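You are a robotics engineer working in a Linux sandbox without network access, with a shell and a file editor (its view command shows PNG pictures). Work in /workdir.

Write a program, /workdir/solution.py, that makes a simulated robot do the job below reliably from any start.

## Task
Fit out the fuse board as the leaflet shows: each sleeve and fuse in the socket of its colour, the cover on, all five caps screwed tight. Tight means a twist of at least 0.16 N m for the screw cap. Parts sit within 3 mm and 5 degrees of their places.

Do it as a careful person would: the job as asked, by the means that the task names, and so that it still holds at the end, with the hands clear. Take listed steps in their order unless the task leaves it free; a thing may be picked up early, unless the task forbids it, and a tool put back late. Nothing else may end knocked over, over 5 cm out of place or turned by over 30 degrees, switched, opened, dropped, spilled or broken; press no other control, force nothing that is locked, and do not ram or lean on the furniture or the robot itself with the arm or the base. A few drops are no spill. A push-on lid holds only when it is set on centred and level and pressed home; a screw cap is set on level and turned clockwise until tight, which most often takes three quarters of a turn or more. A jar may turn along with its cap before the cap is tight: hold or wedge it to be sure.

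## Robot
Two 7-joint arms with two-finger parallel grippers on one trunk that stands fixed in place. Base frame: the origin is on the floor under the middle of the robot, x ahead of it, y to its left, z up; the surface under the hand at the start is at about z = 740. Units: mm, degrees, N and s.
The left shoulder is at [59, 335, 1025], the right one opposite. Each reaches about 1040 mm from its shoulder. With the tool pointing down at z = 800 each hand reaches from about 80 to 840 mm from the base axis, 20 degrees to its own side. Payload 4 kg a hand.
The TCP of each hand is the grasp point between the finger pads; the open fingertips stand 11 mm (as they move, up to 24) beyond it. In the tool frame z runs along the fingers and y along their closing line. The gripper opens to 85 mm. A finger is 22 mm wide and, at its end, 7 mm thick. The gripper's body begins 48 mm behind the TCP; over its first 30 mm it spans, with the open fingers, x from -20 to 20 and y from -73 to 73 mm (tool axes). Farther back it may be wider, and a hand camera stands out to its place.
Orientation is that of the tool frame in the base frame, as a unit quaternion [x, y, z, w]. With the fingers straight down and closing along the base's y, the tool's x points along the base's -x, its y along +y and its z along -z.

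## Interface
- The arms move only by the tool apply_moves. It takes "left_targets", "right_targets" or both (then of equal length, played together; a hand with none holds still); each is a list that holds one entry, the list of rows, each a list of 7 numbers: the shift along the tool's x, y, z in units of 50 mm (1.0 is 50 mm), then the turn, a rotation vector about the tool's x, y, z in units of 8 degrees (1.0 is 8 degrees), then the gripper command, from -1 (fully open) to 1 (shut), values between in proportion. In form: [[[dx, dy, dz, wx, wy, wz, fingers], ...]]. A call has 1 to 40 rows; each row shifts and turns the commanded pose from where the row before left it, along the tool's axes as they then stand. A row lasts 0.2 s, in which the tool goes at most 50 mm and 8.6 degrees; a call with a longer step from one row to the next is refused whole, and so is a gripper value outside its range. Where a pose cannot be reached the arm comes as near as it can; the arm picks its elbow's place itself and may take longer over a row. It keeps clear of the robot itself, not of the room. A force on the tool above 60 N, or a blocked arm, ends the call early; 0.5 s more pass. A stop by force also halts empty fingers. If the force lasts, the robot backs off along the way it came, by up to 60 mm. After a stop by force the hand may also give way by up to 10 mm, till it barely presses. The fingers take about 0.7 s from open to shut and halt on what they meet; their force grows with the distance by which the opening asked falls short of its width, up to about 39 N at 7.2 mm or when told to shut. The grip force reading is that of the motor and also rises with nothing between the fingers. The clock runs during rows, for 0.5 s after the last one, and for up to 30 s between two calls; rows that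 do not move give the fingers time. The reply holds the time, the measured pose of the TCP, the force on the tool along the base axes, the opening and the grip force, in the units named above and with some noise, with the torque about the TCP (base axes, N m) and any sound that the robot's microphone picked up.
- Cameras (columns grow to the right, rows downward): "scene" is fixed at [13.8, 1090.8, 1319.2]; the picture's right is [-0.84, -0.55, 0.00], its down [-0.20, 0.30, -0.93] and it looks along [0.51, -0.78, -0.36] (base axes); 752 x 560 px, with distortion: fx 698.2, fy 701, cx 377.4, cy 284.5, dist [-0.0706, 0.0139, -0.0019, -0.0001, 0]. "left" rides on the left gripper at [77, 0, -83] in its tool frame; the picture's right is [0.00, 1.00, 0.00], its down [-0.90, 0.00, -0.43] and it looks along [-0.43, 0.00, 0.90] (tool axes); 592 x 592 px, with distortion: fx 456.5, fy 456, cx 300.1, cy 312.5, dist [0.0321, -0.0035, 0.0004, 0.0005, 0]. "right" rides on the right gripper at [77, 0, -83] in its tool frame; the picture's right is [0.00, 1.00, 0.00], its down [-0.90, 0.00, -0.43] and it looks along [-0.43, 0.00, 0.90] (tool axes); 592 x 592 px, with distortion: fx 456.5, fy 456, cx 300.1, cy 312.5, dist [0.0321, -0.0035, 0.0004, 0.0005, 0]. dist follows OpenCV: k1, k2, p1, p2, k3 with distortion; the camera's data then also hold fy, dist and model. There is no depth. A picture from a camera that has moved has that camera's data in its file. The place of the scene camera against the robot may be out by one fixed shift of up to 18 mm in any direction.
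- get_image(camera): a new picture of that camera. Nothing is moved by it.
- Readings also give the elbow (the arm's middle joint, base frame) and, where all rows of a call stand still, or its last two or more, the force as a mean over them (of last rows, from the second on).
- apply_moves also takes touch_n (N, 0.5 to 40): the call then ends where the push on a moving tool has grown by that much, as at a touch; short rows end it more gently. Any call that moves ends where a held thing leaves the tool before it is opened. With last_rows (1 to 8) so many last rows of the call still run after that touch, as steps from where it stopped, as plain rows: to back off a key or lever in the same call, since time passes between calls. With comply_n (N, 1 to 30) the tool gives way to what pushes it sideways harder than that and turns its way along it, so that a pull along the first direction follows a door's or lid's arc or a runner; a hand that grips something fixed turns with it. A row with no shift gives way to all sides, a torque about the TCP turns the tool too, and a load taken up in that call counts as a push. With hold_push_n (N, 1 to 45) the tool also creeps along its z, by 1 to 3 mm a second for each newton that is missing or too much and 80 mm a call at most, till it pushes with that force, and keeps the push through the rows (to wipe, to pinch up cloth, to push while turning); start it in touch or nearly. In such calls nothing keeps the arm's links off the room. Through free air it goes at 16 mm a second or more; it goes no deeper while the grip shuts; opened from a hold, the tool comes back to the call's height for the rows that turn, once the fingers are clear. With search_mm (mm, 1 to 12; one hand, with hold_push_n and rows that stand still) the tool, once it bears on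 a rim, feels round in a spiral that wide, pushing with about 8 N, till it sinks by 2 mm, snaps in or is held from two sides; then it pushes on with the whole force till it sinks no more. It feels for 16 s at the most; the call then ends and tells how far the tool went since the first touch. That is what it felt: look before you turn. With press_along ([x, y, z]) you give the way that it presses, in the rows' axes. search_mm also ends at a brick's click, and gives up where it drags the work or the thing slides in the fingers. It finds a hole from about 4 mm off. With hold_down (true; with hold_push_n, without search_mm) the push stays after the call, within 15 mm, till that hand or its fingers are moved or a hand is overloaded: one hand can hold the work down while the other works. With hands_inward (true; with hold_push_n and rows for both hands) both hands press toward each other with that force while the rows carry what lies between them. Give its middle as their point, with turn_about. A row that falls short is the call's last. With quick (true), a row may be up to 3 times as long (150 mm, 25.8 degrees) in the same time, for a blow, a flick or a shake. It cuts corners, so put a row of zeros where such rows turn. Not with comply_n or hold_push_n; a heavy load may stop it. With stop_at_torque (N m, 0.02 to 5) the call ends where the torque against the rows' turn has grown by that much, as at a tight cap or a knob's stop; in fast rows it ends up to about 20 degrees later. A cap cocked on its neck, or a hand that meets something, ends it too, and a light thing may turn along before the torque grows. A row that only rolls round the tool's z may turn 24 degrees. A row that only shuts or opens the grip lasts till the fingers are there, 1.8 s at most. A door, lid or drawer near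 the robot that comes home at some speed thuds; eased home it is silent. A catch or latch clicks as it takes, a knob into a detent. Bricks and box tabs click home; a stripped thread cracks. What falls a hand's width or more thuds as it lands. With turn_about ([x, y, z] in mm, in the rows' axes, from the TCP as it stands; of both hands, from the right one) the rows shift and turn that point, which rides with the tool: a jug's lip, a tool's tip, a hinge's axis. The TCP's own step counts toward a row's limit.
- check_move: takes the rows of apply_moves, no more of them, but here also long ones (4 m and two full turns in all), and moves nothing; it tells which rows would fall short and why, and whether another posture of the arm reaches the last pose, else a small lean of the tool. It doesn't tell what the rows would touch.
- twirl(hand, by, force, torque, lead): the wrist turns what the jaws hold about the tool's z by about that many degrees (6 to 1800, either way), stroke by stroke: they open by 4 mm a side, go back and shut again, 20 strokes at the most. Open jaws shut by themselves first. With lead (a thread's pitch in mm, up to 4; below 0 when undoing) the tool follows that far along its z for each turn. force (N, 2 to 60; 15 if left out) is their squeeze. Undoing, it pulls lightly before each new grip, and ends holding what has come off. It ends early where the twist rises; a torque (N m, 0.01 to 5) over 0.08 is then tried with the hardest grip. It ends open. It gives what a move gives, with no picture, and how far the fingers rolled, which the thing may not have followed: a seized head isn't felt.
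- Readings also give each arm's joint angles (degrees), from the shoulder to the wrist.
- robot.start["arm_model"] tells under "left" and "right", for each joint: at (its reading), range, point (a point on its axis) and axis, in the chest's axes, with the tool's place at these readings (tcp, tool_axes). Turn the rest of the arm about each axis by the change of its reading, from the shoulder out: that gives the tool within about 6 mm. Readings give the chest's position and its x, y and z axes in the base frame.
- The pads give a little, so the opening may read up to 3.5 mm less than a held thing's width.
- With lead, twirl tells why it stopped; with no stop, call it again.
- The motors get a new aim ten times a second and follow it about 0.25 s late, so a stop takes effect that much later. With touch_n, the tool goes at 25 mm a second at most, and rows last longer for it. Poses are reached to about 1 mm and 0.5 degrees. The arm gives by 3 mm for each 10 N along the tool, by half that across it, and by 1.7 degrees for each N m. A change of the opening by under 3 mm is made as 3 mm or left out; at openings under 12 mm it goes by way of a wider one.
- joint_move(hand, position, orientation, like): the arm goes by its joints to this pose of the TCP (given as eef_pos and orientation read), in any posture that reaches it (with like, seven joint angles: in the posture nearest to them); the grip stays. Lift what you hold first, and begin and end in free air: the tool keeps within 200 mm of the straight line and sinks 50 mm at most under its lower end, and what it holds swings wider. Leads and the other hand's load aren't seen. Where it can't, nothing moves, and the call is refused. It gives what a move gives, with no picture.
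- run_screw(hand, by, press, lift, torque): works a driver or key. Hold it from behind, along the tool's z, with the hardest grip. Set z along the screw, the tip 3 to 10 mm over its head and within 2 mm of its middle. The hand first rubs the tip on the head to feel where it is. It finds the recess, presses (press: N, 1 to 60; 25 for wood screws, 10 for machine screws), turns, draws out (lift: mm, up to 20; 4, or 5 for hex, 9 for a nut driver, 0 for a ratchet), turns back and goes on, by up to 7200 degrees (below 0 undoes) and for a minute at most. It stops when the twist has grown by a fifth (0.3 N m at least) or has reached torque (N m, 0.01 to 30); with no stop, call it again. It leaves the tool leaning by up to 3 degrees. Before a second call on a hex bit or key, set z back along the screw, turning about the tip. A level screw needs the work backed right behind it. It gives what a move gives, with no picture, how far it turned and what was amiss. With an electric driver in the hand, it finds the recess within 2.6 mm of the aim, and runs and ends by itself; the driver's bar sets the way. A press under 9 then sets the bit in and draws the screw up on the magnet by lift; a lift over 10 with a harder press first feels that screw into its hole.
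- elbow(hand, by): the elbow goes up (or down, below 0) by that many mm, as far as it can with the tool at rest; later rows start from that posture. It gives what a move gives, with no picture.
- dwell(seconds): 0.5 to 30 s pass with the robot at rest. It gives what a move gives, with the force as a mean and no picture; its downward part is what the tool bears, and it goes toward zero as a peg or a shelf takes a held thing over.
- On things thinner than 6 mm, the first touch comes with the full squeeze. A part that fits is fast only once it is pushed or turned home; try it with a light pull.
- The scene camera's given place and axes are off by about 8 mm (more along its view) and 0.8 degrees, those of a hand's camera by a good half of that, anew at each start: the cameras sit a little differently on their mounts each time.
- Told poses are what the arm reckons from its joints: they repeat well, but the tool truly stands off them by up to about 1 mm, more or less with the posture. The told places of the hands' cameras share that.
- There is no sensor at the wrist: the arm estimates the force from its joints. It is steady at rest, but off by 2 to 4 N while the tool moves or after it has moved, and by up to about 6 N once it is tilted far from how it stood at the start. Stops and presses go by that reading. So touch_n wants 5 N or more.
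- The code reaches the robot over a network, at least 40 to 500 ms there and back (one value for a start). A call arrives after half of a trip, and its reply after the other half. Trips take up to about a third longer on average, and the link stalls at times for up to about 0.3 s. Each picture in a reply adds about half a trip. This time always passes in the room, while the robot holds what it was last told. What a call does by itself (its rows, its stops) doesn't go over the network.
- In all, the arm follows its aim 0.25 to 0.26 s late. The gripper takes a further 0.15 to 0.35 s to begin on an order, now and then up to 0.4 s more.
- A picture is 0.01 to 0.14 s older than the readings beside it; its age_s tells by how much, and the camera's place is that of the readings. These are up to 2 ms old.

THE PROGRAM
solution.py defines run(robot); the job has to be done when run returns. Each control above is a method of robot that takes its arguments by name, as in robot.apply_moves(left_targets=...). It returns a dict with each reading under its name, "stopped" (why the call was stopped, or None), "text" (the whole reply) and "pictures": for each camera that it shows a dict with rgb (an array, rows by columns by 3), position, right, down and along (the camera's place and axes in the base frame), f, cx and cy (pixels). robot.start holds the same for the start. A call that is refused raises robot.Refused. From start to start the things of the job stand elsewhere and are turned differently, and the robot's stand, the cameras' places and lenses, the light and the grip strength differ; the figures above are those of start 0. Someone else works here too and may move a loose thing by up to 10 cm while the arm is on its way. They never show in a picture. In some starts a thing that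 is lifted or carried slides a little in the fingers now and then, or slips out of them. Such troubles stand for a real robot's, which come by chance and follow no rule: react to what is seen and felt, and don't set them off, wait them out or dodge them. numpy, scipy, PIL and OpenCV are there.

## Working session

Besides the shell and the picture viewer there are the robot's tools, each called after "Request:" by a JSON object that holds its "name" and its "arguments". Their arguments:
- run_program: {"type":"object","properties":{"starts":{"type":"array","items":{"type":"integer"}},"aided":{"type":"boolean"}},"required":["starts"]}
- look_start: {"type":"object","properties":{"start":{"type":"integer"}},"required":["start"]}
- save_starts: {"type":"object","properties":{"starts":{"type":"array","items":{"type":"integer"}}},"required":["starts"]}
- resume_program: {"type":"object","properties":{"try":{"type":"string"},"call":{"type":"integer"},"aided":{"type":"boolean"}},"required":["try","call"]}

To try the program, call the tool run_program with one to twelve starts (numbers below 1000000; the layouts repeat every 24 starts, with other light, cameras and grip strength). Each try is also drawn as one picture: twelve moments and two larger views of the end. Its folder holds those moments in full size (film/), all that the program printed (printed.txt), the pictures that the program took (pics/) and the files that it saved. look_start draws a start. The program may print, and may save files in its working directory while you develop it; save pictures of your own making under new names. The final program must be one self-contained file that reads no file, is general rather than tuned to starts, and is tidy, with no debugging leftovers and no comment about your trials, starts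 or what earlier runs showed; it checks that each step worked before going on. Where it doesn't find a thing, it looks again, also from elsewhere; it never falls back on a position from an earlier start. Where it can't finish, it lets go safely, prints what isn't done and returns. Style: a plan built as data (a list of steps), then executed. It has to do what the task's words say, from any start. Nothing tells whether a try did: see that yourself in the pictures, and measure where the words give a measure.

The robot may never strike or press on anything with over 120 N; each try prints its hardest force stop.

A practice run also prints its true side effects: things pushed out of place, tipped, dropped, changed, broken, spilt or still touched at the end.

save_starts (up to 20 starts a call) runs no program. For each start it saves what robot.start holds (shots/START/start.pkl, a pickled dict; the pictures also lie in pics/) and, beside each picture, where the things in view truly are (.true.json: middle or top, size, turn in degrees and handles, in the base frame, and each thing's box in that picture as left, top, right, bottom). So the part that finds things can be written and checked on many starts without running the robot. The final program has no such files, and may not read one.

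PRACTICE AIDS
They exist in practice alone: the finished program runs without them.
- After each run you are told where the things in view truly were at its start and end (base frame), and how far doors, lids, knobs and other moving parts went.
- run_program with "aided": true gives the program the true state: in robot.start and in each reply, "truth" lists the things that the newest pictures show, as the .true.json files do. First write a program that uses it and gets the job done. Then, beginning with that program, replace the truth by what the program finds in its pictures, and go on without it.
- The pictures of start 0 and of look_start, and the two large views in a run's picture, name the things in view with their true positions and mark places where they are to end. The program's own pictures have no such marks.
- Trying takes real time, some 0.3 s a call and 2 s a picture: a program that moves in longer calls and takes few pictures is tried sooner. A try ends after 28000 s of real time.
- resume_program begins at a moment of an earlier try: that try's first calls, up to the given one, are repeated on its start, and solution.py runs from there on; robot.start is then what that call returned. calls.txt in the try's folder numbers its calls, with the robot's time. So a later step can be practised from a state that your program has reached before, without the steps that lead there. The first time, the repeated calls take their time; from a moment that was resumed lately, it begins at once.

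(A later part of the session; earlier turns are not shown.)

View /workdir/runs/037_start114/film.png

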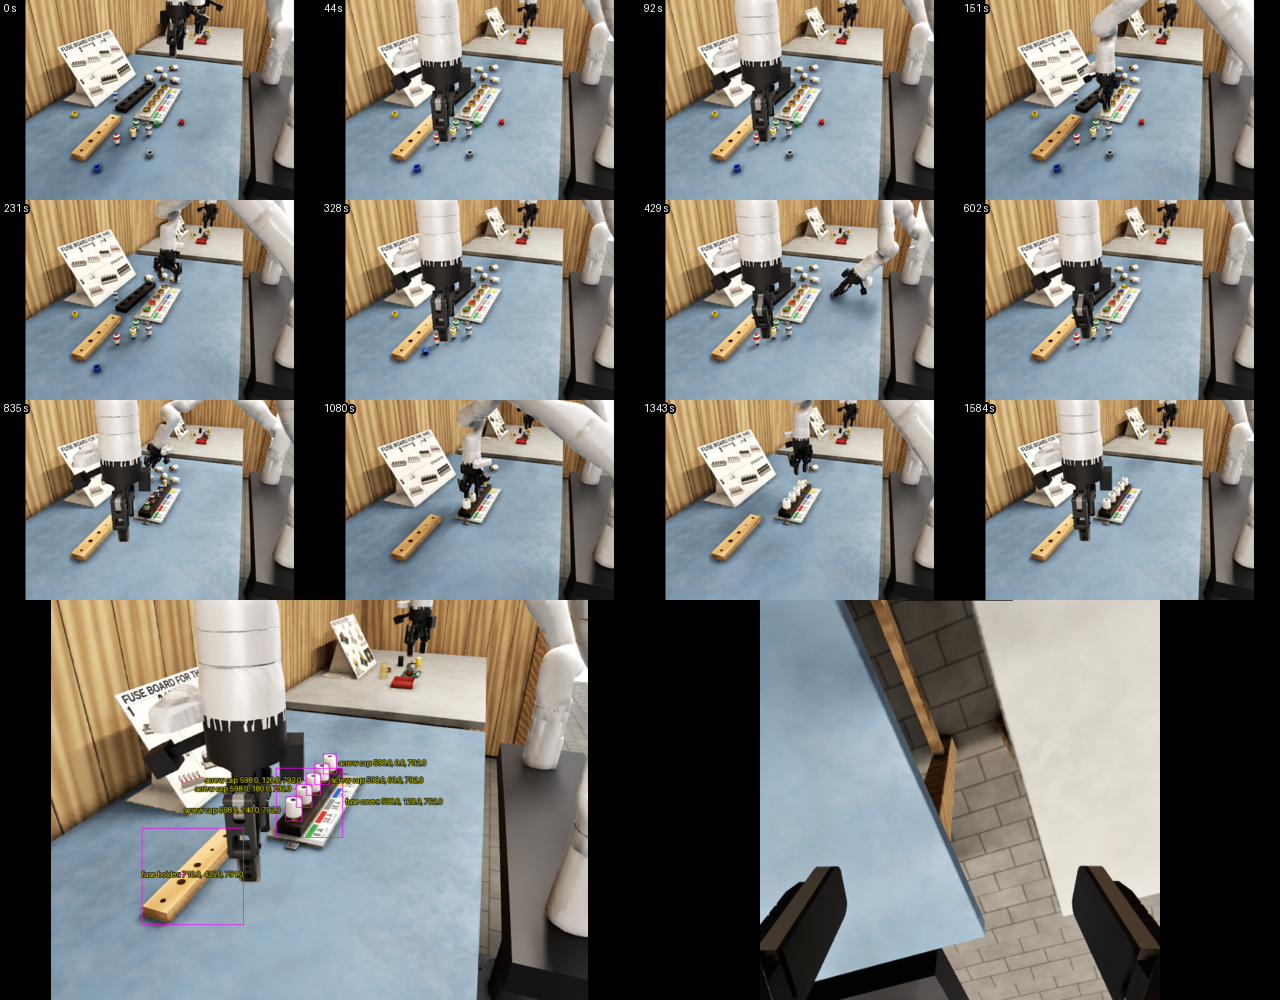

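```bash
cd /workdir && ls && wc -l src/*.py solution.py
```

```text
data
dev
exp
pics
runs
shots
solution.py
src
start0
view
    69 src/a_base.py
   348 src/b_arm.py
   182 src/c_view.py
   147 src/d_board.py
   319 src/e_shapes.py
   138 src/f_world.py
   180 src/g_plan.py
   342 src/h_job.py
  1861 solution.py
  3586 total
```

```bash
cd /workdir && cat src/a_base.py src/b_arm.py
```

```text
"""Fit out a fuse board: gauge sleeves, cover, fuses and screw caps, in the leaflet's order.

Lengths are in mm and angles in degrees, in the robot's base frame unless said otherwise.
"""
import itertools
from contextlib import suppress
from dataclasses import dataclass, replace
from functools import lru_cache

import cv2
import numpy as np
from scipy import ndimage
from scipy.optimize import least_squares
from scipy.spatial.transform import Rotation

TABLE = 740.0
AREA = np.array([[200.0, -760.0], [1160.0, 760.0]])     # the part of the table that is watched
UP = np.array([0.0, 0.0, 1.0])
LEVEL = np.eye(3)[:2]


class Trouble(Exception):
    """Something did not go as intended; the text says what."""


def turn(vector):
    """The rotation matrix of a rotation vector."""
    return Rotation.from_rotvec(vector, degrees=True).as_matrix()


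def turn_vector(matrix):
    return Rotation.from_matrix(matrix).as_rotvec(degrees=True)


def norm(vector):
    return np.linalg.norm(vector, axis=-1)


def unit(vector):
    return vector / np.maximum(norm(vector), 1e-9)[..., None]


def wrap(angle):
    return (angle + 180.0) % 360.0 - 180.0


def heading(angle):
    """The level unit vector that points at this angle."""
    angle = np.radians(angle)
    return np.stack([np.cos(angle), np.sin(angle), 0.0 * angle], -1)


def bearing(vector):
    return float(np.degrees(np.arctan2(vector[1], vector[0])))


def angle_between(a, b):
    return float(np.degrees(np.arccos(np.clip(a @ b, -1.0, 1.0))))


def box(x, y, z):
    """The corners of a box with these ranges."""
    return np.array(list(itertools.product(x, y, z)), float)


def circle(radius, count, z=0.0):
    return radius * heading((np.arange(count) + 0.5) * 360.0 / count) + UP * z


# --------------------------------------------------------------------------- the gripper

OPEN = 85.0
PAD = 11.0          # half a finger's width


def fingertip(width):
    """How far the fingertips stand beyond the TCP at this opening."""
    return 11.0 + 0.95 * (np.sqrt(57.15 ** 2 - (max(width, 21.0) / 2 - 4.9) ** 2) - 43.0)


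def finger_boxes(width):
    """The x, y and z ranges, in the tool frame, of the boxes that the two fingers fill."""
    inner, tip = width / 2, fingertip(width)
    one = [((-PAD, PAD), (inner, inner + 7), (tip - 38, tip)),
           ((-8, 8), (inner + 7, inner + 14), (tip - 40, tip - 4)),
           ((-19, 19), (min(inner + 4, 20), inner + 22), (tip - 60, tip - 38)),
           ((-15, 15), (inner + 22, inner + 33), (tip - 70, tip - 41))]
    return one + [(x, (-y[1], -y[0]), z) for x, y, z in one]


def box_points(boxes, spacing):
    """Points all over the faces of boxes that are given by their ranges."""
    grids = [box(*(np.linspace(low, high, int((high - low) // spacing) + 2) for low, high in ranges))
             for ranges in boxes]
    return np.vstack([grid[((grid == grid.min(0)) | (grid == grid.max(0))).any(1)] for grid in grids])


@lru_cache(maxsize=None)
def finger_points(*widths):
    return box_points([ranges for width in widths for ranges in finger_boxes(width)], 8.0)


BODY = np.vstack([      # points on the gripper's body, its camera and the wrist
    box_points([((-22, 22), (-45, 45), (-100, -46)), ((-17, 17), (-75, 75), (-90, -57)),
                ((-56, -30), (-19, 19), (-119, -79)), ((66, 100), (-24, 24), (-116, -76)),
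                ((30, 80), (-48, 48), (-190, -110))], 16.0),
    *(circle(47.0, 16, z) for z in np.arange(-98.0, -330.0, -20.0))])


@dataclass
class Pose:
    """A tool pose whose closing line is level.

    At tilt 0 the fingers point down and the camera stands out toward yaw; a positive tilt
    swings the fingers toward yaw.
    """
    pos: np.ndarray
    yaw: float
    tilt: float = 0.0

    @property
    def rot(self):
        cy, sy = np.cos(np.radians(self.yaw)), np.sin(np.radians(self.yaw))
        ct, st = np.cos(np.radians(self.tilt)), np.sin(np.radians(self.tilt))
        return np.array([[cy * ct, sy, cy * st], [sy * ct, -cy, sy * st], [st, 0.0, -ct]])

    @staticmethod
    def of(pos, rot):
        return Pose(np.array(pos, float), bearing([-rot[1, 1], rot[0, 1]]), bearing([-rot[2, 2], rot[2, 0]]))

    def carries(self, points):
        return self.pos + points @ self.rot.T

    def moved(self, shift):
        return replace(self, pos=self.pos + shift)

    def at_height(self, z):
        return replace(self, pos=np.array([self.pos[0], self.pos[1], z]))


class Terrain:
    """How high things stand on the table, as maps in which they are widened by each of MARGINS.

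    A loose thing may have been put somewhere else unseen, so anywhere can be as high as loose.
    """
    MARGINS = (2, 5, 10)
    TALLEST = TABLE + 56.0      # no loose thing stands higher

    def __init__(self, solids, loose=TALLEST):
        self.loose = loose
        self.maps = np.full((len(self.MARGINS), *(AREA[1] - AREA[0]).astype(int)), TABLE, np.float32)
        for points in sorted(solids, key=lambda points: points[:, 2].max()):
            hull = cv2.convexHull(np.rint(points[:, :2] - AREA[0])[:, ::-1].astype(np.int32))
            for heights, margin in zip(self.maps, self.MARGINS):
                cv2.fillConvexPoly(heights, hull, float(points[:, 2].max()))
                cv2.polylines(heights, [hull], True, float(points[:, 2].max()), 2 * margin)

    def heights(self, points):
        x, y = np.clip((points[:, :2] - AREA[0] + 0.5).astype(int), 0, np.array(self.maps.shape[1:]) - 1).T
        return self.maps[:, x, y]

    def headroom(self, points, floor=TABLE):
        """By how much these points clear each of the maps."""
        return (points[:, 2] - np.maximum(self.heights(points), floor)).min(1)


# ------------------------------------------------------------------------------ the arms

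ELBOW_UP = [0, 30, 0, 85, 0, 65, 0]
JOINT_LIMITS = np.array([[-165, -118, -110, 16, -125, -113, -168], [165, 118, 110, 143, 125, 113, 168]])
JOINT_STEPS = np.array([16, 24, 16, 24, 16, 24, 20])    # in one row; with more, the arm is near a dead point
UPPER_ARM, FOREARM, WRIST = 420.8, 314.4, 309.5
CLEAR = TABLE + 140.0       # a height at which a hand is clear of all parts


class Arm:
    """The geometry of one arm, to foresee what it reaches and how it follows a path."""

    def __init__(self, start, side):
        model = start["arm_model"][side]
        self.rest, self.axes = np.array(model["at"]), unit(np.array(model["axis"]))
        self.points = np.array(model["point"]) + start["chest position"]
        self.tcp = np.array(model["tcp"]) + start["chest position"]
        self.tool = Rotation.from_quat(start[side + "_orientation"]).as_matrix()
        self.shoulder = self.points[1]
        side_sign = np.sign(self.shoulder[1])
        self.home = Pose(np.array([480.0, 620.0 * side_sign, 980.0]), 20.0 * side_sign)

    def outward(self, pos):
        return bearing(pos - self.shoulder)

    def roll(self, pose):
        """How far the tool is turned away from the direction in which the arm reaches out."""
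        return wrap(pose.yaw - self.outward(pose.pos))

    def strain(self, pose):
        """How awkward a pose is with the elbow up: from 0 (easy) to over 1 (out of reach)."""
        along = pose.rot[:, 2]
        reach = pose.pos - WRIST * along - self.shoulder
        distance = norm(reach)
        if not 290.0 < distance < 724.0:
            return 9.0
        ahead = (UPPER_ARM ** 2 - FOREARM ** 2 + distance ** 2) / (2 * distance)
        raised = unit(UP - reach * reach[2] / distance ** 2)
        elbow = ahead * reach / distance + np.sqrt(UPPER_ARM ** 2 - ahead ** 2) * raised
        bend = angle_between(unit(reach - elbow), along)
        return max((distance - 600.0) / 125.0, (400.0 - distance) / 115.0, (bend - 60.0) / 52.0,
                   (abs(self.roll(pose)) - 60.0) / 120.0, 0.0)

    def forward(self, joints):
        """The tool's position and rotation, and their rates per joint (in metres and radians)."""
        rot, shift, points, axes = np.eye(3), np.zeros(3), [], []
        for point, axis, step in zip(self.points, self.axes, turn(self.axes * (joints - self.rest)[:, None])):
            points.append(rot @ point + shift)
            axes.append(rot @ axis)
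            rot = rot @ step
            shift = points[-1] - rot @ point
        pos = rot @ self.tcp + shift
        return pos, rot @ self.tool, np.vstack([np.cross(axes, pos - points).T / 1000.0, np.transpose(axes)])

    def follow(self, joints, poses):
        """The joints after these poses, by least motion; None if one would whip round or reach its limit."""
        low, high = np.minimum(JOINT_LIMITS[0], joints - 1.0), np.maximum(JOINT_LIMITS[1], joints + 1.0)
        for pose in poses:
            before = joints
            for share in (0.5, 1.0, 1.0):
                pos, rot, rates = self.forward(joints)
                gap = np.append((pose.pos - pos) / 1000.0, np.radians(turn_vector(pose.rot @ rot.T)))
                step = rates.T @ np.linalg.solve(rates @ rates.T + 1e-5 * np.eye(6), gap)
                joints = joints + share * np.degrees(step)
            if norm(gap) > 0.02 or ((np.abs(joints - before) > JOINT_STEPS) | (joints < low) | (joints > high)).any():
                return None
        return joints

    def track(self, waypoints, step=40.0):
        """Poses, one a row, on straight lines through the waypoints; the wrist never turns past its back."""
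        poses = []
        for start, end in zip(waypoints, waypoints[1:]):
            yaw = self.roll(end) - self.roll(start) + wrap(self.outward(end.pos) - self.outward(start.pos))
            tilt, shift = end.tilt - start.tilt, end.pos - start.pos
            count = int(np.ceil(max(norm(shift) / step, np.hypot(yaw, tilt) / min(step, 7.5)) - 1e-6))
            poses += [Pose(start.pos + shift * k / count, start.yaw + yaw * k / count, start.tilt + tilt * k / count)
                      for k in range(1, count + 1)]
        return poses or waypoints[-1:]

    def ways_out(self, pose):
        """Ways from a pose to easier ones: none, stood upright, or squared up and then stood upright."""
        out = self.outward(pose.pos)
        easy = self.shoulder + heading(out) * np.clip(norm((pose.pos - self.shoulder)[:2]), 470.0, 600.0)
        return [[pose], [pose, Pose(easy, pose.yaw)], [pose, replace(pose, yaw=out), Pose(easy, out)]]

    def route(self, joints, start, goal, terrain, width, load=()):
        """Poses that lead to the goal over the top of things, and the joints then; None if there is no way.

        A load is brittle, so it is carried gently and no higher than it has to be.
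        """
        bulk, step = np.vstack([BODY, finger_points(round(width)), *load]), 20.0 if len(load) else 32.0
        ways = sorted(itertools.product(self.ways_out(start), self.ways_out(goal)), key=lambda way: len(sum(way, [])))
        for first, last in ways:
            level = [pose.at_height(0.0) for pose in first + last[::-1]]
            level = level[:1] + self.track(level, step)
            lowest = [10.0 - terrain.headroom(pose.carries(bulk), terrain.loose - 4.0)[-1] for pose in level]
            rows, straight = np.arange(len(level)), np.linspace(start.pos[2], goal.pos[2], len(level))
            for wished in (straight.min(), straight) if len(load) else (straight, straight + 70.0):
                slopes = 25.0 * np.maximum(np.abs(rows - rows[:, None]) - 1, 0)
                across = list(map(Pose.at_height, level, (np.maximum(lowest, wished) - slopes).max(1)))
                poses = self.track([start, across[0]], step) + across[1:] + self.track([across[-1], goal], step)
                after = self.follow(joints, poses) if max(lowest) < TABLE + 270.0 else None
                if after is not None:
                    return poses, after
        return None


class Hand:
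    """One arm at work: its readings, the pose it was last told, its moves and its camera."""

    def __init__(self, robot, side):
        self.robot, self.side, self.arm = robot, side, Arm(robot.start, side)
        self.opening = OPEN
        self.mount = np.zeros(6)    # how the camera sits off its told place: shift and turn
        self.bias = np.zeros(3)     # how the arm stands off its told place
        self.gains = np.ones(3)     # the camera's white balance
        self.aim = np.zeros(3), np.eye(3)       # the commanded position and rotation
        self.take(robot.start)
        self.home_joints = self.joints
        self.camera_at = (robot.start["pictures"][side]["position"] - self.pos) @ self.rot

    def order(self, control, **arguments):
        try:
            return getattr(self.robot, control)(**arguments)
        except self.robot.Refused as refusal:
            raise Trouble(f"{control} was refused: {refusal}") from None

    def take(self, reply, aim=None):
        """Note the readings. They also stand in for the commanded pose where that is off them."""
        self.reply = reply
        self.pos = reply[self.side + "_eef_pos"] + self.bias
        self.rot = Rotation.from_quat(reply[self.side + "_orientation"]).as_matrix()
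        self.joints = np.array(reply[self.side + "_joint angles"])
        self.width = reply[self.side + "_grip_width"]
        pos, rot = (aim.pos, aim.rot) if aim else (self.pos, self.aim[1])
        self.aim = (pos if norm(pos - self.pos) < 3.0 else self.pos,
                    rot if norm(turn_vector(rot.T @ self.rot)) < 1.0 else self.rot)

    def is_at(self, pose, slack):
        return norm(pose.pos - self.pos) < slack and norm(turn_vector(pose.rot.T @ self.rot)) < slack / 2

    @property
    def pose(self):
        return Pose.of(*self.aim)

    def rows(self, poses):
        pos, rot = self.aim
        fingers = float(np.clip(1.0 - 2 * self.opening / OPEN, -1.0, 1.0))
        rows = []
        for pose in poses:
            shift, spin = rot.T @ (pose.pos - pos), turn_vector(rot.T @ pose.rot)
            rows.append([*(shift / 50.0).tolist(), *(spin / 8.0).tolist(), fingers])
            pos, rot = pose.pos, pose.rot
        return rows

    def play(self, poses, **options):
        """Go through these poses, one a row. Gives the reason if the move was stopped."""
        for first in range(0, len(poses), 40):
            part = poses[first:first + 40]
            reply = self.order("apply_moves", **{self.side + "_targets": [self.rows(part)]}, **options)
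            self.take(reply, None if reply["stopped"] else part[-1])
            if reply["stopped"]:
                return reply["stopped"]
            if not self.is_at(part[-1], 30.0):
                raise Trouble(f"the {self.side} arm fell short")
        return None

    def go(self, poses):
        """Go through these poses in free air and come to rest."""
        stopped = self.play(poses + poses[-1:] * 2)
        if not stopped and not self.is_at(poses[-1], 3.0):
            stopped = self.play(self.arm.track([self.pose, poses[-1]]) + poses[-1:] * 2)
        if stopped or not self.is_at(poses[-1], 6.0):
            raise Trouble(f"the {self.side} arm did not get there: {stopped or 'it fell short'}")

    def move(self, *waypoints, step=40.0):
        self.go(self.arm.track([self.pose, *waypoints], step))

    def travel(self, goal, terrain, load=()):
        """Go to the goal over the top of things. A load is given as points in the tool frame."""
        route = self.arm.route(self.joints, self.pose, goal, terrain, self.width, load)
        if route is None and not len(load):
            self.park(terrain)
            route = self.arm.route(self.joints, self.pose, goal, terrain, self.width)
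        if route is None:
            raise Trouble(f"the {self.side} arm has no way there")
        self.go(route[0])

    def joints_at(self, goal, terrain, width):
        """The joints that the empty hand would come to at the goal, from here or from home; or None."""
        route = (self.arm.route(self.joints, self.pose, goal, terrain, width)
                 or self.arm.route(self.home_joints, self.arm.home, goal, terrain, width))
        return route[1] if route else None

    def park(self, terrain):
        """Take the empty hand out of the way and leave the arm in its natural posture."""
        home = self.arm.home
        if not self.is_at(home, 10.0):
            route = self.arm.route(self.joints, self.pose, home, terrain, self.width)
            if route:
                self.go(route[0])
            elif self.pos[2] < home.pos[2] - 30.0:
                back = heading(self.arm.outward(self.pos)) * max(norm((self.pos - self.arm.shoulder)[:2]) - 600.0, 0.0)
                raised = self.pose.at_height(max(self.pos[2], CLEAR))
                with suppress(Trouble):
                    self.move(raised, raised.at_height(home.pos[2]).moved(-back))
        if not self.is_at(home, 10.0) or np.abs(self.joints[[2, 4]]).max() > 30.0:
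            self.reposture()
        self.home_joints = self.joints

    def feel(self, goal, force=6.0, step=2.0):
        """Creep toward the goal till something is touched. Gives whether it was."""
        return bool(self.play(self.arm.track([self.pose, goal], step), touch_n=force))

    def settle(self, pose):
        """Come to rest at a pose and make up for what the arm lags behind it. Gives that lag."""
        self.play([pose] * 2)
        lag = pose.pos - self.pos
        self.play([pose.moved(lag)] * 3)
        return lag

    def wriggle(self):
        """Press down lightly and feel round till the held thing drops into its hole."""
        self.play([self.pose] * 3, hold_push_n=8.0, search_mm=4.0, press_along=(-UP @ self.rot).tolist())
        self.take(self.reply)

    def twirl(self, by, torque):
        """Turn what is between the fingers along its thread. Gives the reason if it was stopped."""
        self.take(self.order("twirl", hand=self.side, by=by, force=15.0, torque=torque, lead=np.sign(by) * LEAD))
        return self.reply["stopped"]

    def grip(self, opening):
        self.opening = opening
        self.play([self.pose] * 3)

    def reposture(self):
        """Go home by the joints, ending with the elbow up and the wrist unwound if there is a way to that."""
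        home = self.arm.home
        pose = {"position": (home.pos - self.bias).tolist(),
                "orientation": Rotation.from_matrix(home.rot).as_quat().tolist()}
        for _ in range(3 if self.pos[2] > CLEAR - 20.0 else 0):
            with suppress(Trouble):
                self.take(self.order("joint_move", hand=self.side, like=ELBOW_UP, **pose), home)
                break
        if not self.is_at(home, 10.0):
            raise Trouble(f"the {self.side} arm has no way home")

    def look(self):
        return View(self.order("get_image", camera=self.side)["pictures"][self.side], self)
```

```bash
cd /workdir && cat src/c_view.py src/d_board.py
```

```text
# ------------------------------------------------------------------------------ pictures

COLOURS = ("green", "red", "grey", "blue", "yellow")
TINTS = COLOURS + ("white", "brass", "black", "wood", "table")


def ramp(value, zero, one):
    return np.clip((value - zero) / (one - zero), 0.0, 1.0)


def tint_maps(rgb):
    """How well each pixel matches each of TINTS, from 0 to 255."""
    hue, _, value = cv2.split(cv2.cvtColor(rgb, cv2.COLOR_RGB2HSV))
    vivid = (value - rgb.min(-1)) / (value + 8.0)

    def near(centre, spread):
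        return ramp(np.abs(wrap(hue - centre)), spread + 8, spread)

    table = near(207, 10) * ramp(vivid, 0.1, 0.15) * ramp(vivid, 0.48, 0.4)
    level = value / (np.median(value[table > 0.5]) if table.mean() > 0.02 else 150.0)
    maps = {"green": near(131, 22) * ramp(vivid, 0.12, 0.3),
            "red": near(1, 12) * ramp(vivid, 0.2, 0.45),
            "grey": ramp(vivid, 0.17, 0.09) * ramp(level, 1.5, 1.25) * ramp(level, 0.1, 0.25),
            "blue": near(221, 11) * ramp(vivid, 0.38, 0.52),
            "yellow": near(55, 12) * ramp(vivid, 0.25, 0.45),
            "white": ramp(vivid, 0.28, 0.14) * ramp(level, 0.6, 1.0) * (1.0 - table),
            "brass": near(44, 14) * ramp(vivid, 0.25, 0.5),
            "black": np.maximum(ramp(level, 0.6, 0.4), 0.35 * ramp(vivid, 0.4, 0.3)) * (1.0 - table),
            "wood": near(43, 14) * ramp(vivid, 0.14, 0.26) * ramp(level, 0.6, 0.9),
            "table": table}
    return np.stack([(255 * maps[tint]).astype(np.uint8) for tint in TINTS], -1)


class View:
    """One picture of a hand's camera, with the place it was taken from."""

    def __init__(self, picture, hand):
        self.hand, self.raw = hand, picture["rgb"]
        self.size = np.array(self.raw.shape[1::-1])
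        left, _, right = np.linalg.svd(np.array([picture["right"], picture["down"], picture["along"]]).T)
        self.told_pos, self.told_rot = hand.pos - hand.bias + hand.rot @ hand.camera_at, left @ right
        self.focal = np.array([picture["f"], picture["fy"]])
        self.centre = np.array([picture["cx"], picture["cy"]])
        self.lens = picture["dist"]
        self.fingers = [hand.pos + box(*ranges) @ hand.rot.T for ranges in finger_boxes(hand.width)]
        self.develop()

    def place(self, mount, bias):
        self.eye = self.told_pos + bias + self.told_rot @ mount[:3]
        self.rot = self.told_rot @ turn(mount[3:])

    def develop(self):
        """Apply what is known of the camera by now."""
        self.place(self.hand.mount, self.hand.bias)
        self.tints = tint_maps(self.softened(0.7))
        self.slopes = {}
        self.unmask()

    def softened(self, blur):
        gains = np.float32(self.hand.gains)
        return cv2.GaussianBlur(np.minimum(self.raw * gains, 255 * gains.min()), (0, 0), blur)

    def unmask(self, fingers=True):
        """Start the record of what hides what: for each pixel, the height up to which things are hidden."""
        self.hidden = np.zeros(self.raw.shape[:2], np.uint16)
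        for corners in self.fingers if fingers else ():
            self.mask(corners, 9999, grow=6)

    def mask(self, points, height, grow=0):
        ahead = points[(points - self.eye) @ self.rot[:, 2] > 12.0]
        if len(ahead) > 2:
            patch = np.zeros(self.hidden.shape, np.uint8)
            hull = cv2.convexHull(np.clip(self.project(ahead), -8000, 8000).round().astype(np.int32))
            cv2.fillConvexPoly(patch, hull, 1)
            cv2.polylines(patch, [hull], True, int(grow >= 0), 1 + 2 * abs(grow))
            np.maximum(self.hidden, np.uint16(height), out=self.hidden, where=patch > 0)

    def project(self, points):
        local = (points - self.eye) @ self.rot
        depth = np.maximum(local[..., 2], 1.0)
        x, y = local[..., 0] / depth, local[..., 1] / depth
        k1, k2, p1, p2 = self.lens[:4]
        r2 = np.minimum(x * x + y * y, 2.0)
        radial = 1.0 + r2 * (k1 + k2 * r2) + 2 * p1 * y + 2 * p2 * x
        return np.stack([x * radial + p2 * r2, y * radial + p1 * r2], -1) * self.focal + self.centre

    def pixels(self, points):
        """The rows and columns that show these points, and whether they are in sight."""
        spots = np.rint(self.project(points)).astype(np.int32)
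        inside = np.clip(spots, 3, self.size - 4)
        rows, columns = inside[..., 1], inside[..., 0]
        return rows, columns, (inside == spots).all(-1) & (self.hidden[rows, columns] < points[..., 2])

    def covers(self, points, radius):
        """Whether balls around these points reach into the picture."""
        local = (points - self.eye) @ self.rot
        return np.abs(local[..., :2]).max(-1) < 0.68 * local[..., 2] + radius

    def colours(self, spots):
        """The picture's red, green and blue at a table of columns and rows that need not be whole."""
        return cv2.remap(np.float32(self.raw), np.float32(spots), None, cv2.INTER_LINEAR,
                         borderMode=cv2.BORDER_REPLICATE)

    def normals(self, points, tangents):
        along = unit(self.project(points + 0.3 * tangents) - self.project(points))
        return np.stack([-along[..., 1], along[..., 0]], -1)

    def scale(self, point):
        """Pixels per mm at this point."""
        return self.focal[0] / max((point - self.eye) @ self.rot[:, 2], 60.0)

    def slope(self, rows, columns, blur):
        """The colour gradient's tensor at these pixels and this blur, in contrast across the edge."""
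        blur = 2 ** round(np.log2(max(blur, 1.0)))
        if blur not in self.slopes:
            soft = self.softened(blur)
            gain = 0.31 * np.hypot(blur, 1.0) / (soft.max(-1, keepdims=True) + 50.0)
            gx, gy = ((cv2.Sobel(soft, -1, *order) * gain)[blur // 2::blur, blur // 2::blur]
                      for order in ((1, 0), (0, 1)))
            self.slopes[blur] = np.stack([gx * gx, gx * gy, gy * gy]).mean(-1).astype(np.float16)
        tensor = self.slopes[blur]
        last_row, last_column = np.array(tensor.shape[1:]) - 1
        return np.float32(tensor[:, np.minimum(rows // blur, last_row), np.minimum(columns // blur, last_column)])

    def edge_support(self, points, tangents, blur):
        """How clearly (0 to 1) an edge runs along each tangent, and whether its point is in sight."""
        rows, columns, seen = self.pixels(points)
        xx, xy, yy = self.slope(rows, columns, blur)
        nx, ny = np.moveaxis(self.normals(points, tangents), -1, 0)
        across = np.abs(nx * nx * xx + 2 * nx * ny * xy + ny * ny * yy)
        contrast = np.maximum(np.sqrt(across) - 1.2 * np.sqrt(np.abs(xx + yy - across)), 0.0)
        return contrast ** 2 / (contrast ** 2 + 0.08 ** 2), seen

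    def snap(self, points, tangents, reach, keys=None):
        """Find the edges nearest to these points: their pixels, their normals and which were found.

        A key weighs red, green and blue such that the sum rises outward across that edge.
        """
        spots, normals = self.project(points), self.normals(points, tangents)
        steps = np.arange(-reach - 1.0, reach + 1.1, 0.25)
        colours = self.colours(spots[:, None] + steps[:, None] * normals[:, None])
        jumps, steps = colours[:, 8:] - colours[:, :-8], steps[4:-4]
        strength = norm(jumps) / 1.7 if keys is None else (jumps * keys[:, None]).sum(-1)
        best = (strength * (1.0 - 0.5 * (steps / reach) ** 2)).argmax(1)
        peak = strength[np.arange(len(best)), best]
        weight = np.maximum(strength - 0.6 * peak[:, None], 0) * (np.abs(steps - steps[best, None]) < 1.6)
        offset = (weight * steps).sum(1) / (weight.sum(1) + 1e-6)
        found = self.pixels(points)[2] & (peak > 7.0) & (best > 0) & (best < len(steps) - 1)
        return spots + offset[:, None] * normals, normals, found

    def plan_view(self, grid, tint):
        """One tint at the points of a grid; NaN where they are out of sight."""
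        rows, columns, seen = self.pixels(grid)
        return np.where(seen, self.tints[rows, columns, TINTS.index(tint)] / 255.0, np.nan)


def fit_edges(views, outline, guess, slack, reaches):
    """Adjust the values so that outline(values, view) lies on the edges in the views.

    outline gives points, tangents, which of them can be seen, and keys (see View.snap).
    slack tells how far each value is thought to be from the guess at most.
    """
    values = guess = np.array(guess, float)
    for reach in reaches:
        marks = []
        for view in views:
            points, tangents, visible, keys = outline(values, view)
            spots, normals, found = view.snap(points, tangents, reach, keys)
            marks.append((view, spots, normals, found & (visible > 0)))

        def misses(trial):
            gaps = []
            for view, spots, normals, found in marks:
                points = outline(trial, view)[0]
                gaps.append(((view.project(points) - spots) * normals).sum(1)[found])
            return np.concatenate(gaps + [(trial - guess) / slack * 0.3])

        values = least_squares(misses, values, loss="cauchy", f_scale=max(reach / 4, 0.5), x_scale=slack,
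                               diff_step=1e-6, max_nfev=15).x
    return values


# ----------------------------------------------------------------------------- the board

PITCH = 60.0                        # from socket to socket; COLOURS is their order from the left
PLATE, COLLAR, RIM = 10.2, 25.9, 35.9       # heights over the table: label, white collar, brass ring
PATCH_X, PATCH_SIZE = -40.75, np.array([12.4, 52.8])
RING = 16.04


def table_grid(height, step, around=(0.0, 0.0), reach=np.inf):
    """A level grid of points at this height over the table."""
    ranges = np.clip(np.array(around[:2]) + [[-reach], [reach]], *AREA).T
    x, y = np.meshgrid(*(np.arange(low, high, step) for low, high in ranges), indexing="ij")
    return np.stack([x, y, np.full_like(x, TABLE + height)], -1)


def blobs(mask, grid):
    """The outlines, in mm, of the patches in a mask on a grid."""
    outlines, _ = cv2.findContours(mask.astype(np.uint8), cv2.RETR_EXTERNAL, cv2.CHAIN_APPROX_NONE)
    return [grid[outline[:, 0, 1], outline[:, 0, 0], :2].astype(np.float32) for outline in outlines]


def rectangle(outline):
    """The middle, the direction of the long side, the length and the width of an outline."""
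    middle, (first, second), angle = cv2.minAreaRect(outline)
    return np.array(middle), angle + (0 if first > second else 90), max(first, second), min(first, second)


@dataclass
class Board:
    """The middle socket's place on the table, and the direction from the labels to the sockets."""
    x: float
    y: float
    yaw: float

    def at(self, local):
        return np.asarray(local, float) @ turn(UP * self.yaw).T + [self.x, self.y, TABLE]

    @staticmethod
    def offset(colour):
        return (2 - COLOURS.index(colour)) * PITCH

    def socket(self, colour, height=0.0):
        return self.at([0.0, self.offset(colour), height])

    def patch(self, colour):
        return self.at([PATCH_X, self.offset(colour), PLATE])

    def solids(self):
        """The lugs, the plate, the plinth and the sockets."""
        parts = [box((-31, -6), (-186, 186), (0, 5)), box((-80, 43), (-165, 165), (0, PLATE)),
                 box((-23, 23), (-147, 147), (PLATE, 16.5))]
        for colour in COLOURS:
            middle = [0.0, self.offset(colour), 0.0]
            parts += [middle + np.vstack([circle(radius, 16, low), circle(radius, 16, high)])
                      for radius, low, high in ((19.0, 16.5, COLLAR), (RING, COLLAR, RIM))]
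        return [self.at(part) for part in parts]


def board_marks():
    """Edges of the bare board in its own frame: points, outward directions, keys and facing.

    Facing is 1 for an edge that shows on its far side only, -1 on its near side, else 0.
    """
    keys = {"green": (1, 0, 0), "red": (0, 1, 0), "grey": (0, 1, 0), "blue": (1, 0, 0), "yellow": (0, 0, 1)}
    marks = []
    for colour in COLOURS:
        socket = np.array([0.0, Board.offset(colour), 0.0])
        for out in heading(np.arange(0.0, 360.0, 90.0)):
            along = np.cross(UP, out)
            half, length = np.abs(out[:2]) @ PATCH_SIZE / 2, np.abs(along[:2]) @ PATCH_SIZE
            for shift in np.linspace(-0.35, 0.35, int(length // 8) + 3) * length:
                marks.append((socket + [PATCH_X, 0, PLATE] + out * half + along * shift, out, keys[colour], 0))
        for out in heading(np.arange(0.0, 360.0, 30.0)):
            marks.append((socket + UP * RIM + out * RING, out, (-0.75, 0, 1), 1))
            marks.append((socket + UP * COLLAR + out * RING, out, (-0.75, 0, 1), -1))
    return [np.array(column, float) for column in zip(*marks)]


def label_patches(view):
    """The coloured patches of the label that a view shows whole: colour, pixel and the board they imply."""
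    grid, found = table_grid(PLATE, 1.5, view.eye, 450.0), []
    for colour in ("green", "red", "blue", "yellow"):
        for outline in blobs(view.plan_view(grid, colour) > 0.5, grid):
            middle, direction, length, width = rectangle(outline)
            if abs(length - PATCH_SIZE[1]) < 5.0 and abs(width - PATCH_SIZE[0]) < 4.0:
                yaw = direction % 180.0 - 90.0
                x, y = middle - Board(0.0, 0.0, yaw).patch(colour)[:2]
                found.append((colour, view.project(np.append(middle, TABLE + PLATE)), (x, y, yaw)))
    return found


def find_board(views):
    """The board's rough place, by the vote of its label's patches."""
    votes = np.array([vote for view in views for _, _, vote in label_patches(view)]).reshape(-1, 3)
    agreeing = max((votes[norm(votes - vote) < 25.0] for vote in votes), key=len, default=[])
    if len(agreeing) < 3:
        raise Trouble("the board is nowhere to be seen")
    return Board(*np.median(agreeing, 0))


def calibrate(hands, views, rough):
    """Find the board's exact place together with each camera's mount and white balance."""
    def unpack(values, view):
        errors = values[3:].reshape(-1, 8)[hands.index(view.hand)]
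        view.place(errors[:6], np.append(errors[6:], 0.0))
        return Board(*values[:3])

    def patch_misses(values):
        gaps = [(values - guess) / slack]
        for view, colour, pixel in patches:
            middle = unpack(values, view).patch(colour)
            gaps.append(view.project(middle) - pixel)
        return np.concatenate(gaps)

    def outline(values, view):
        board = unpack(values, view)
        points, outward = board.at(local), out @ turn(UP * board.yaw).T
        away = (unit(points - view.eye) * outward).sum(1)
        return points, np.cross(UP, outward), (facing == 0) | (facing * away > 0.03), keys

    local, out, keys, facing = board_marks()
    guess = np.array([rough.x, rough.y, rough.yaw] + [0.0] * 8 * len(hands))
    slack = np.array([30.0, 30.0, 10.0] + ([8.0] * 3 + [1.0] * 3 + [0.3, 0.3]) * len(hands))
    patches = [(view, colour, pixel) for view in views for colour, pixel, vote in label_patches(view)
               if norm(vote - guess[:3]) < 30.0]
    values = least_squares(patch_misses, guess, loss="soft_l1", x_scale=slack).x
    values = fit_edges(views, outline, values, slack, (6, 4, 2, 2))
    board = Board(*values[:3])
    for hand, errors in zip(hands, values[3:].reshape(-1, 8)):
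        gaps, greys = [], []
        for view in (view for view in views if view.hand is hand):
            points, tangents, visible, _ = outline(values, view)
            spots, _, found = view.snap(points, tangents, 4, keys)
            gaps += norm(spots - view.project(points))[found & visible].tolist()
            rows, columns, seen = view.pixels(board.patch("grey") + np.mgrid[-3:4, -18:19, 0:1].reshape(3, -1).T)
            greys += view.raw[rows[seen], columns[seen]].tolist()
        if len(gaps) < 200 or np.median(gaps) > 0.8 or not greys:
            raise Trouble(f"the {hand.side} camera could not be matched to the board")
        grey = np.array(greys, float) + 1.0
        hand.mount, hand.bias = errors[:6], np.append(errors[6:], 0.0)
        hand.gains = np.median(grey.mean(1, keepdims=True) / grey, 0)
        hand.take(hand.reply)
    for view in views:
        view.develop()
    return board
```

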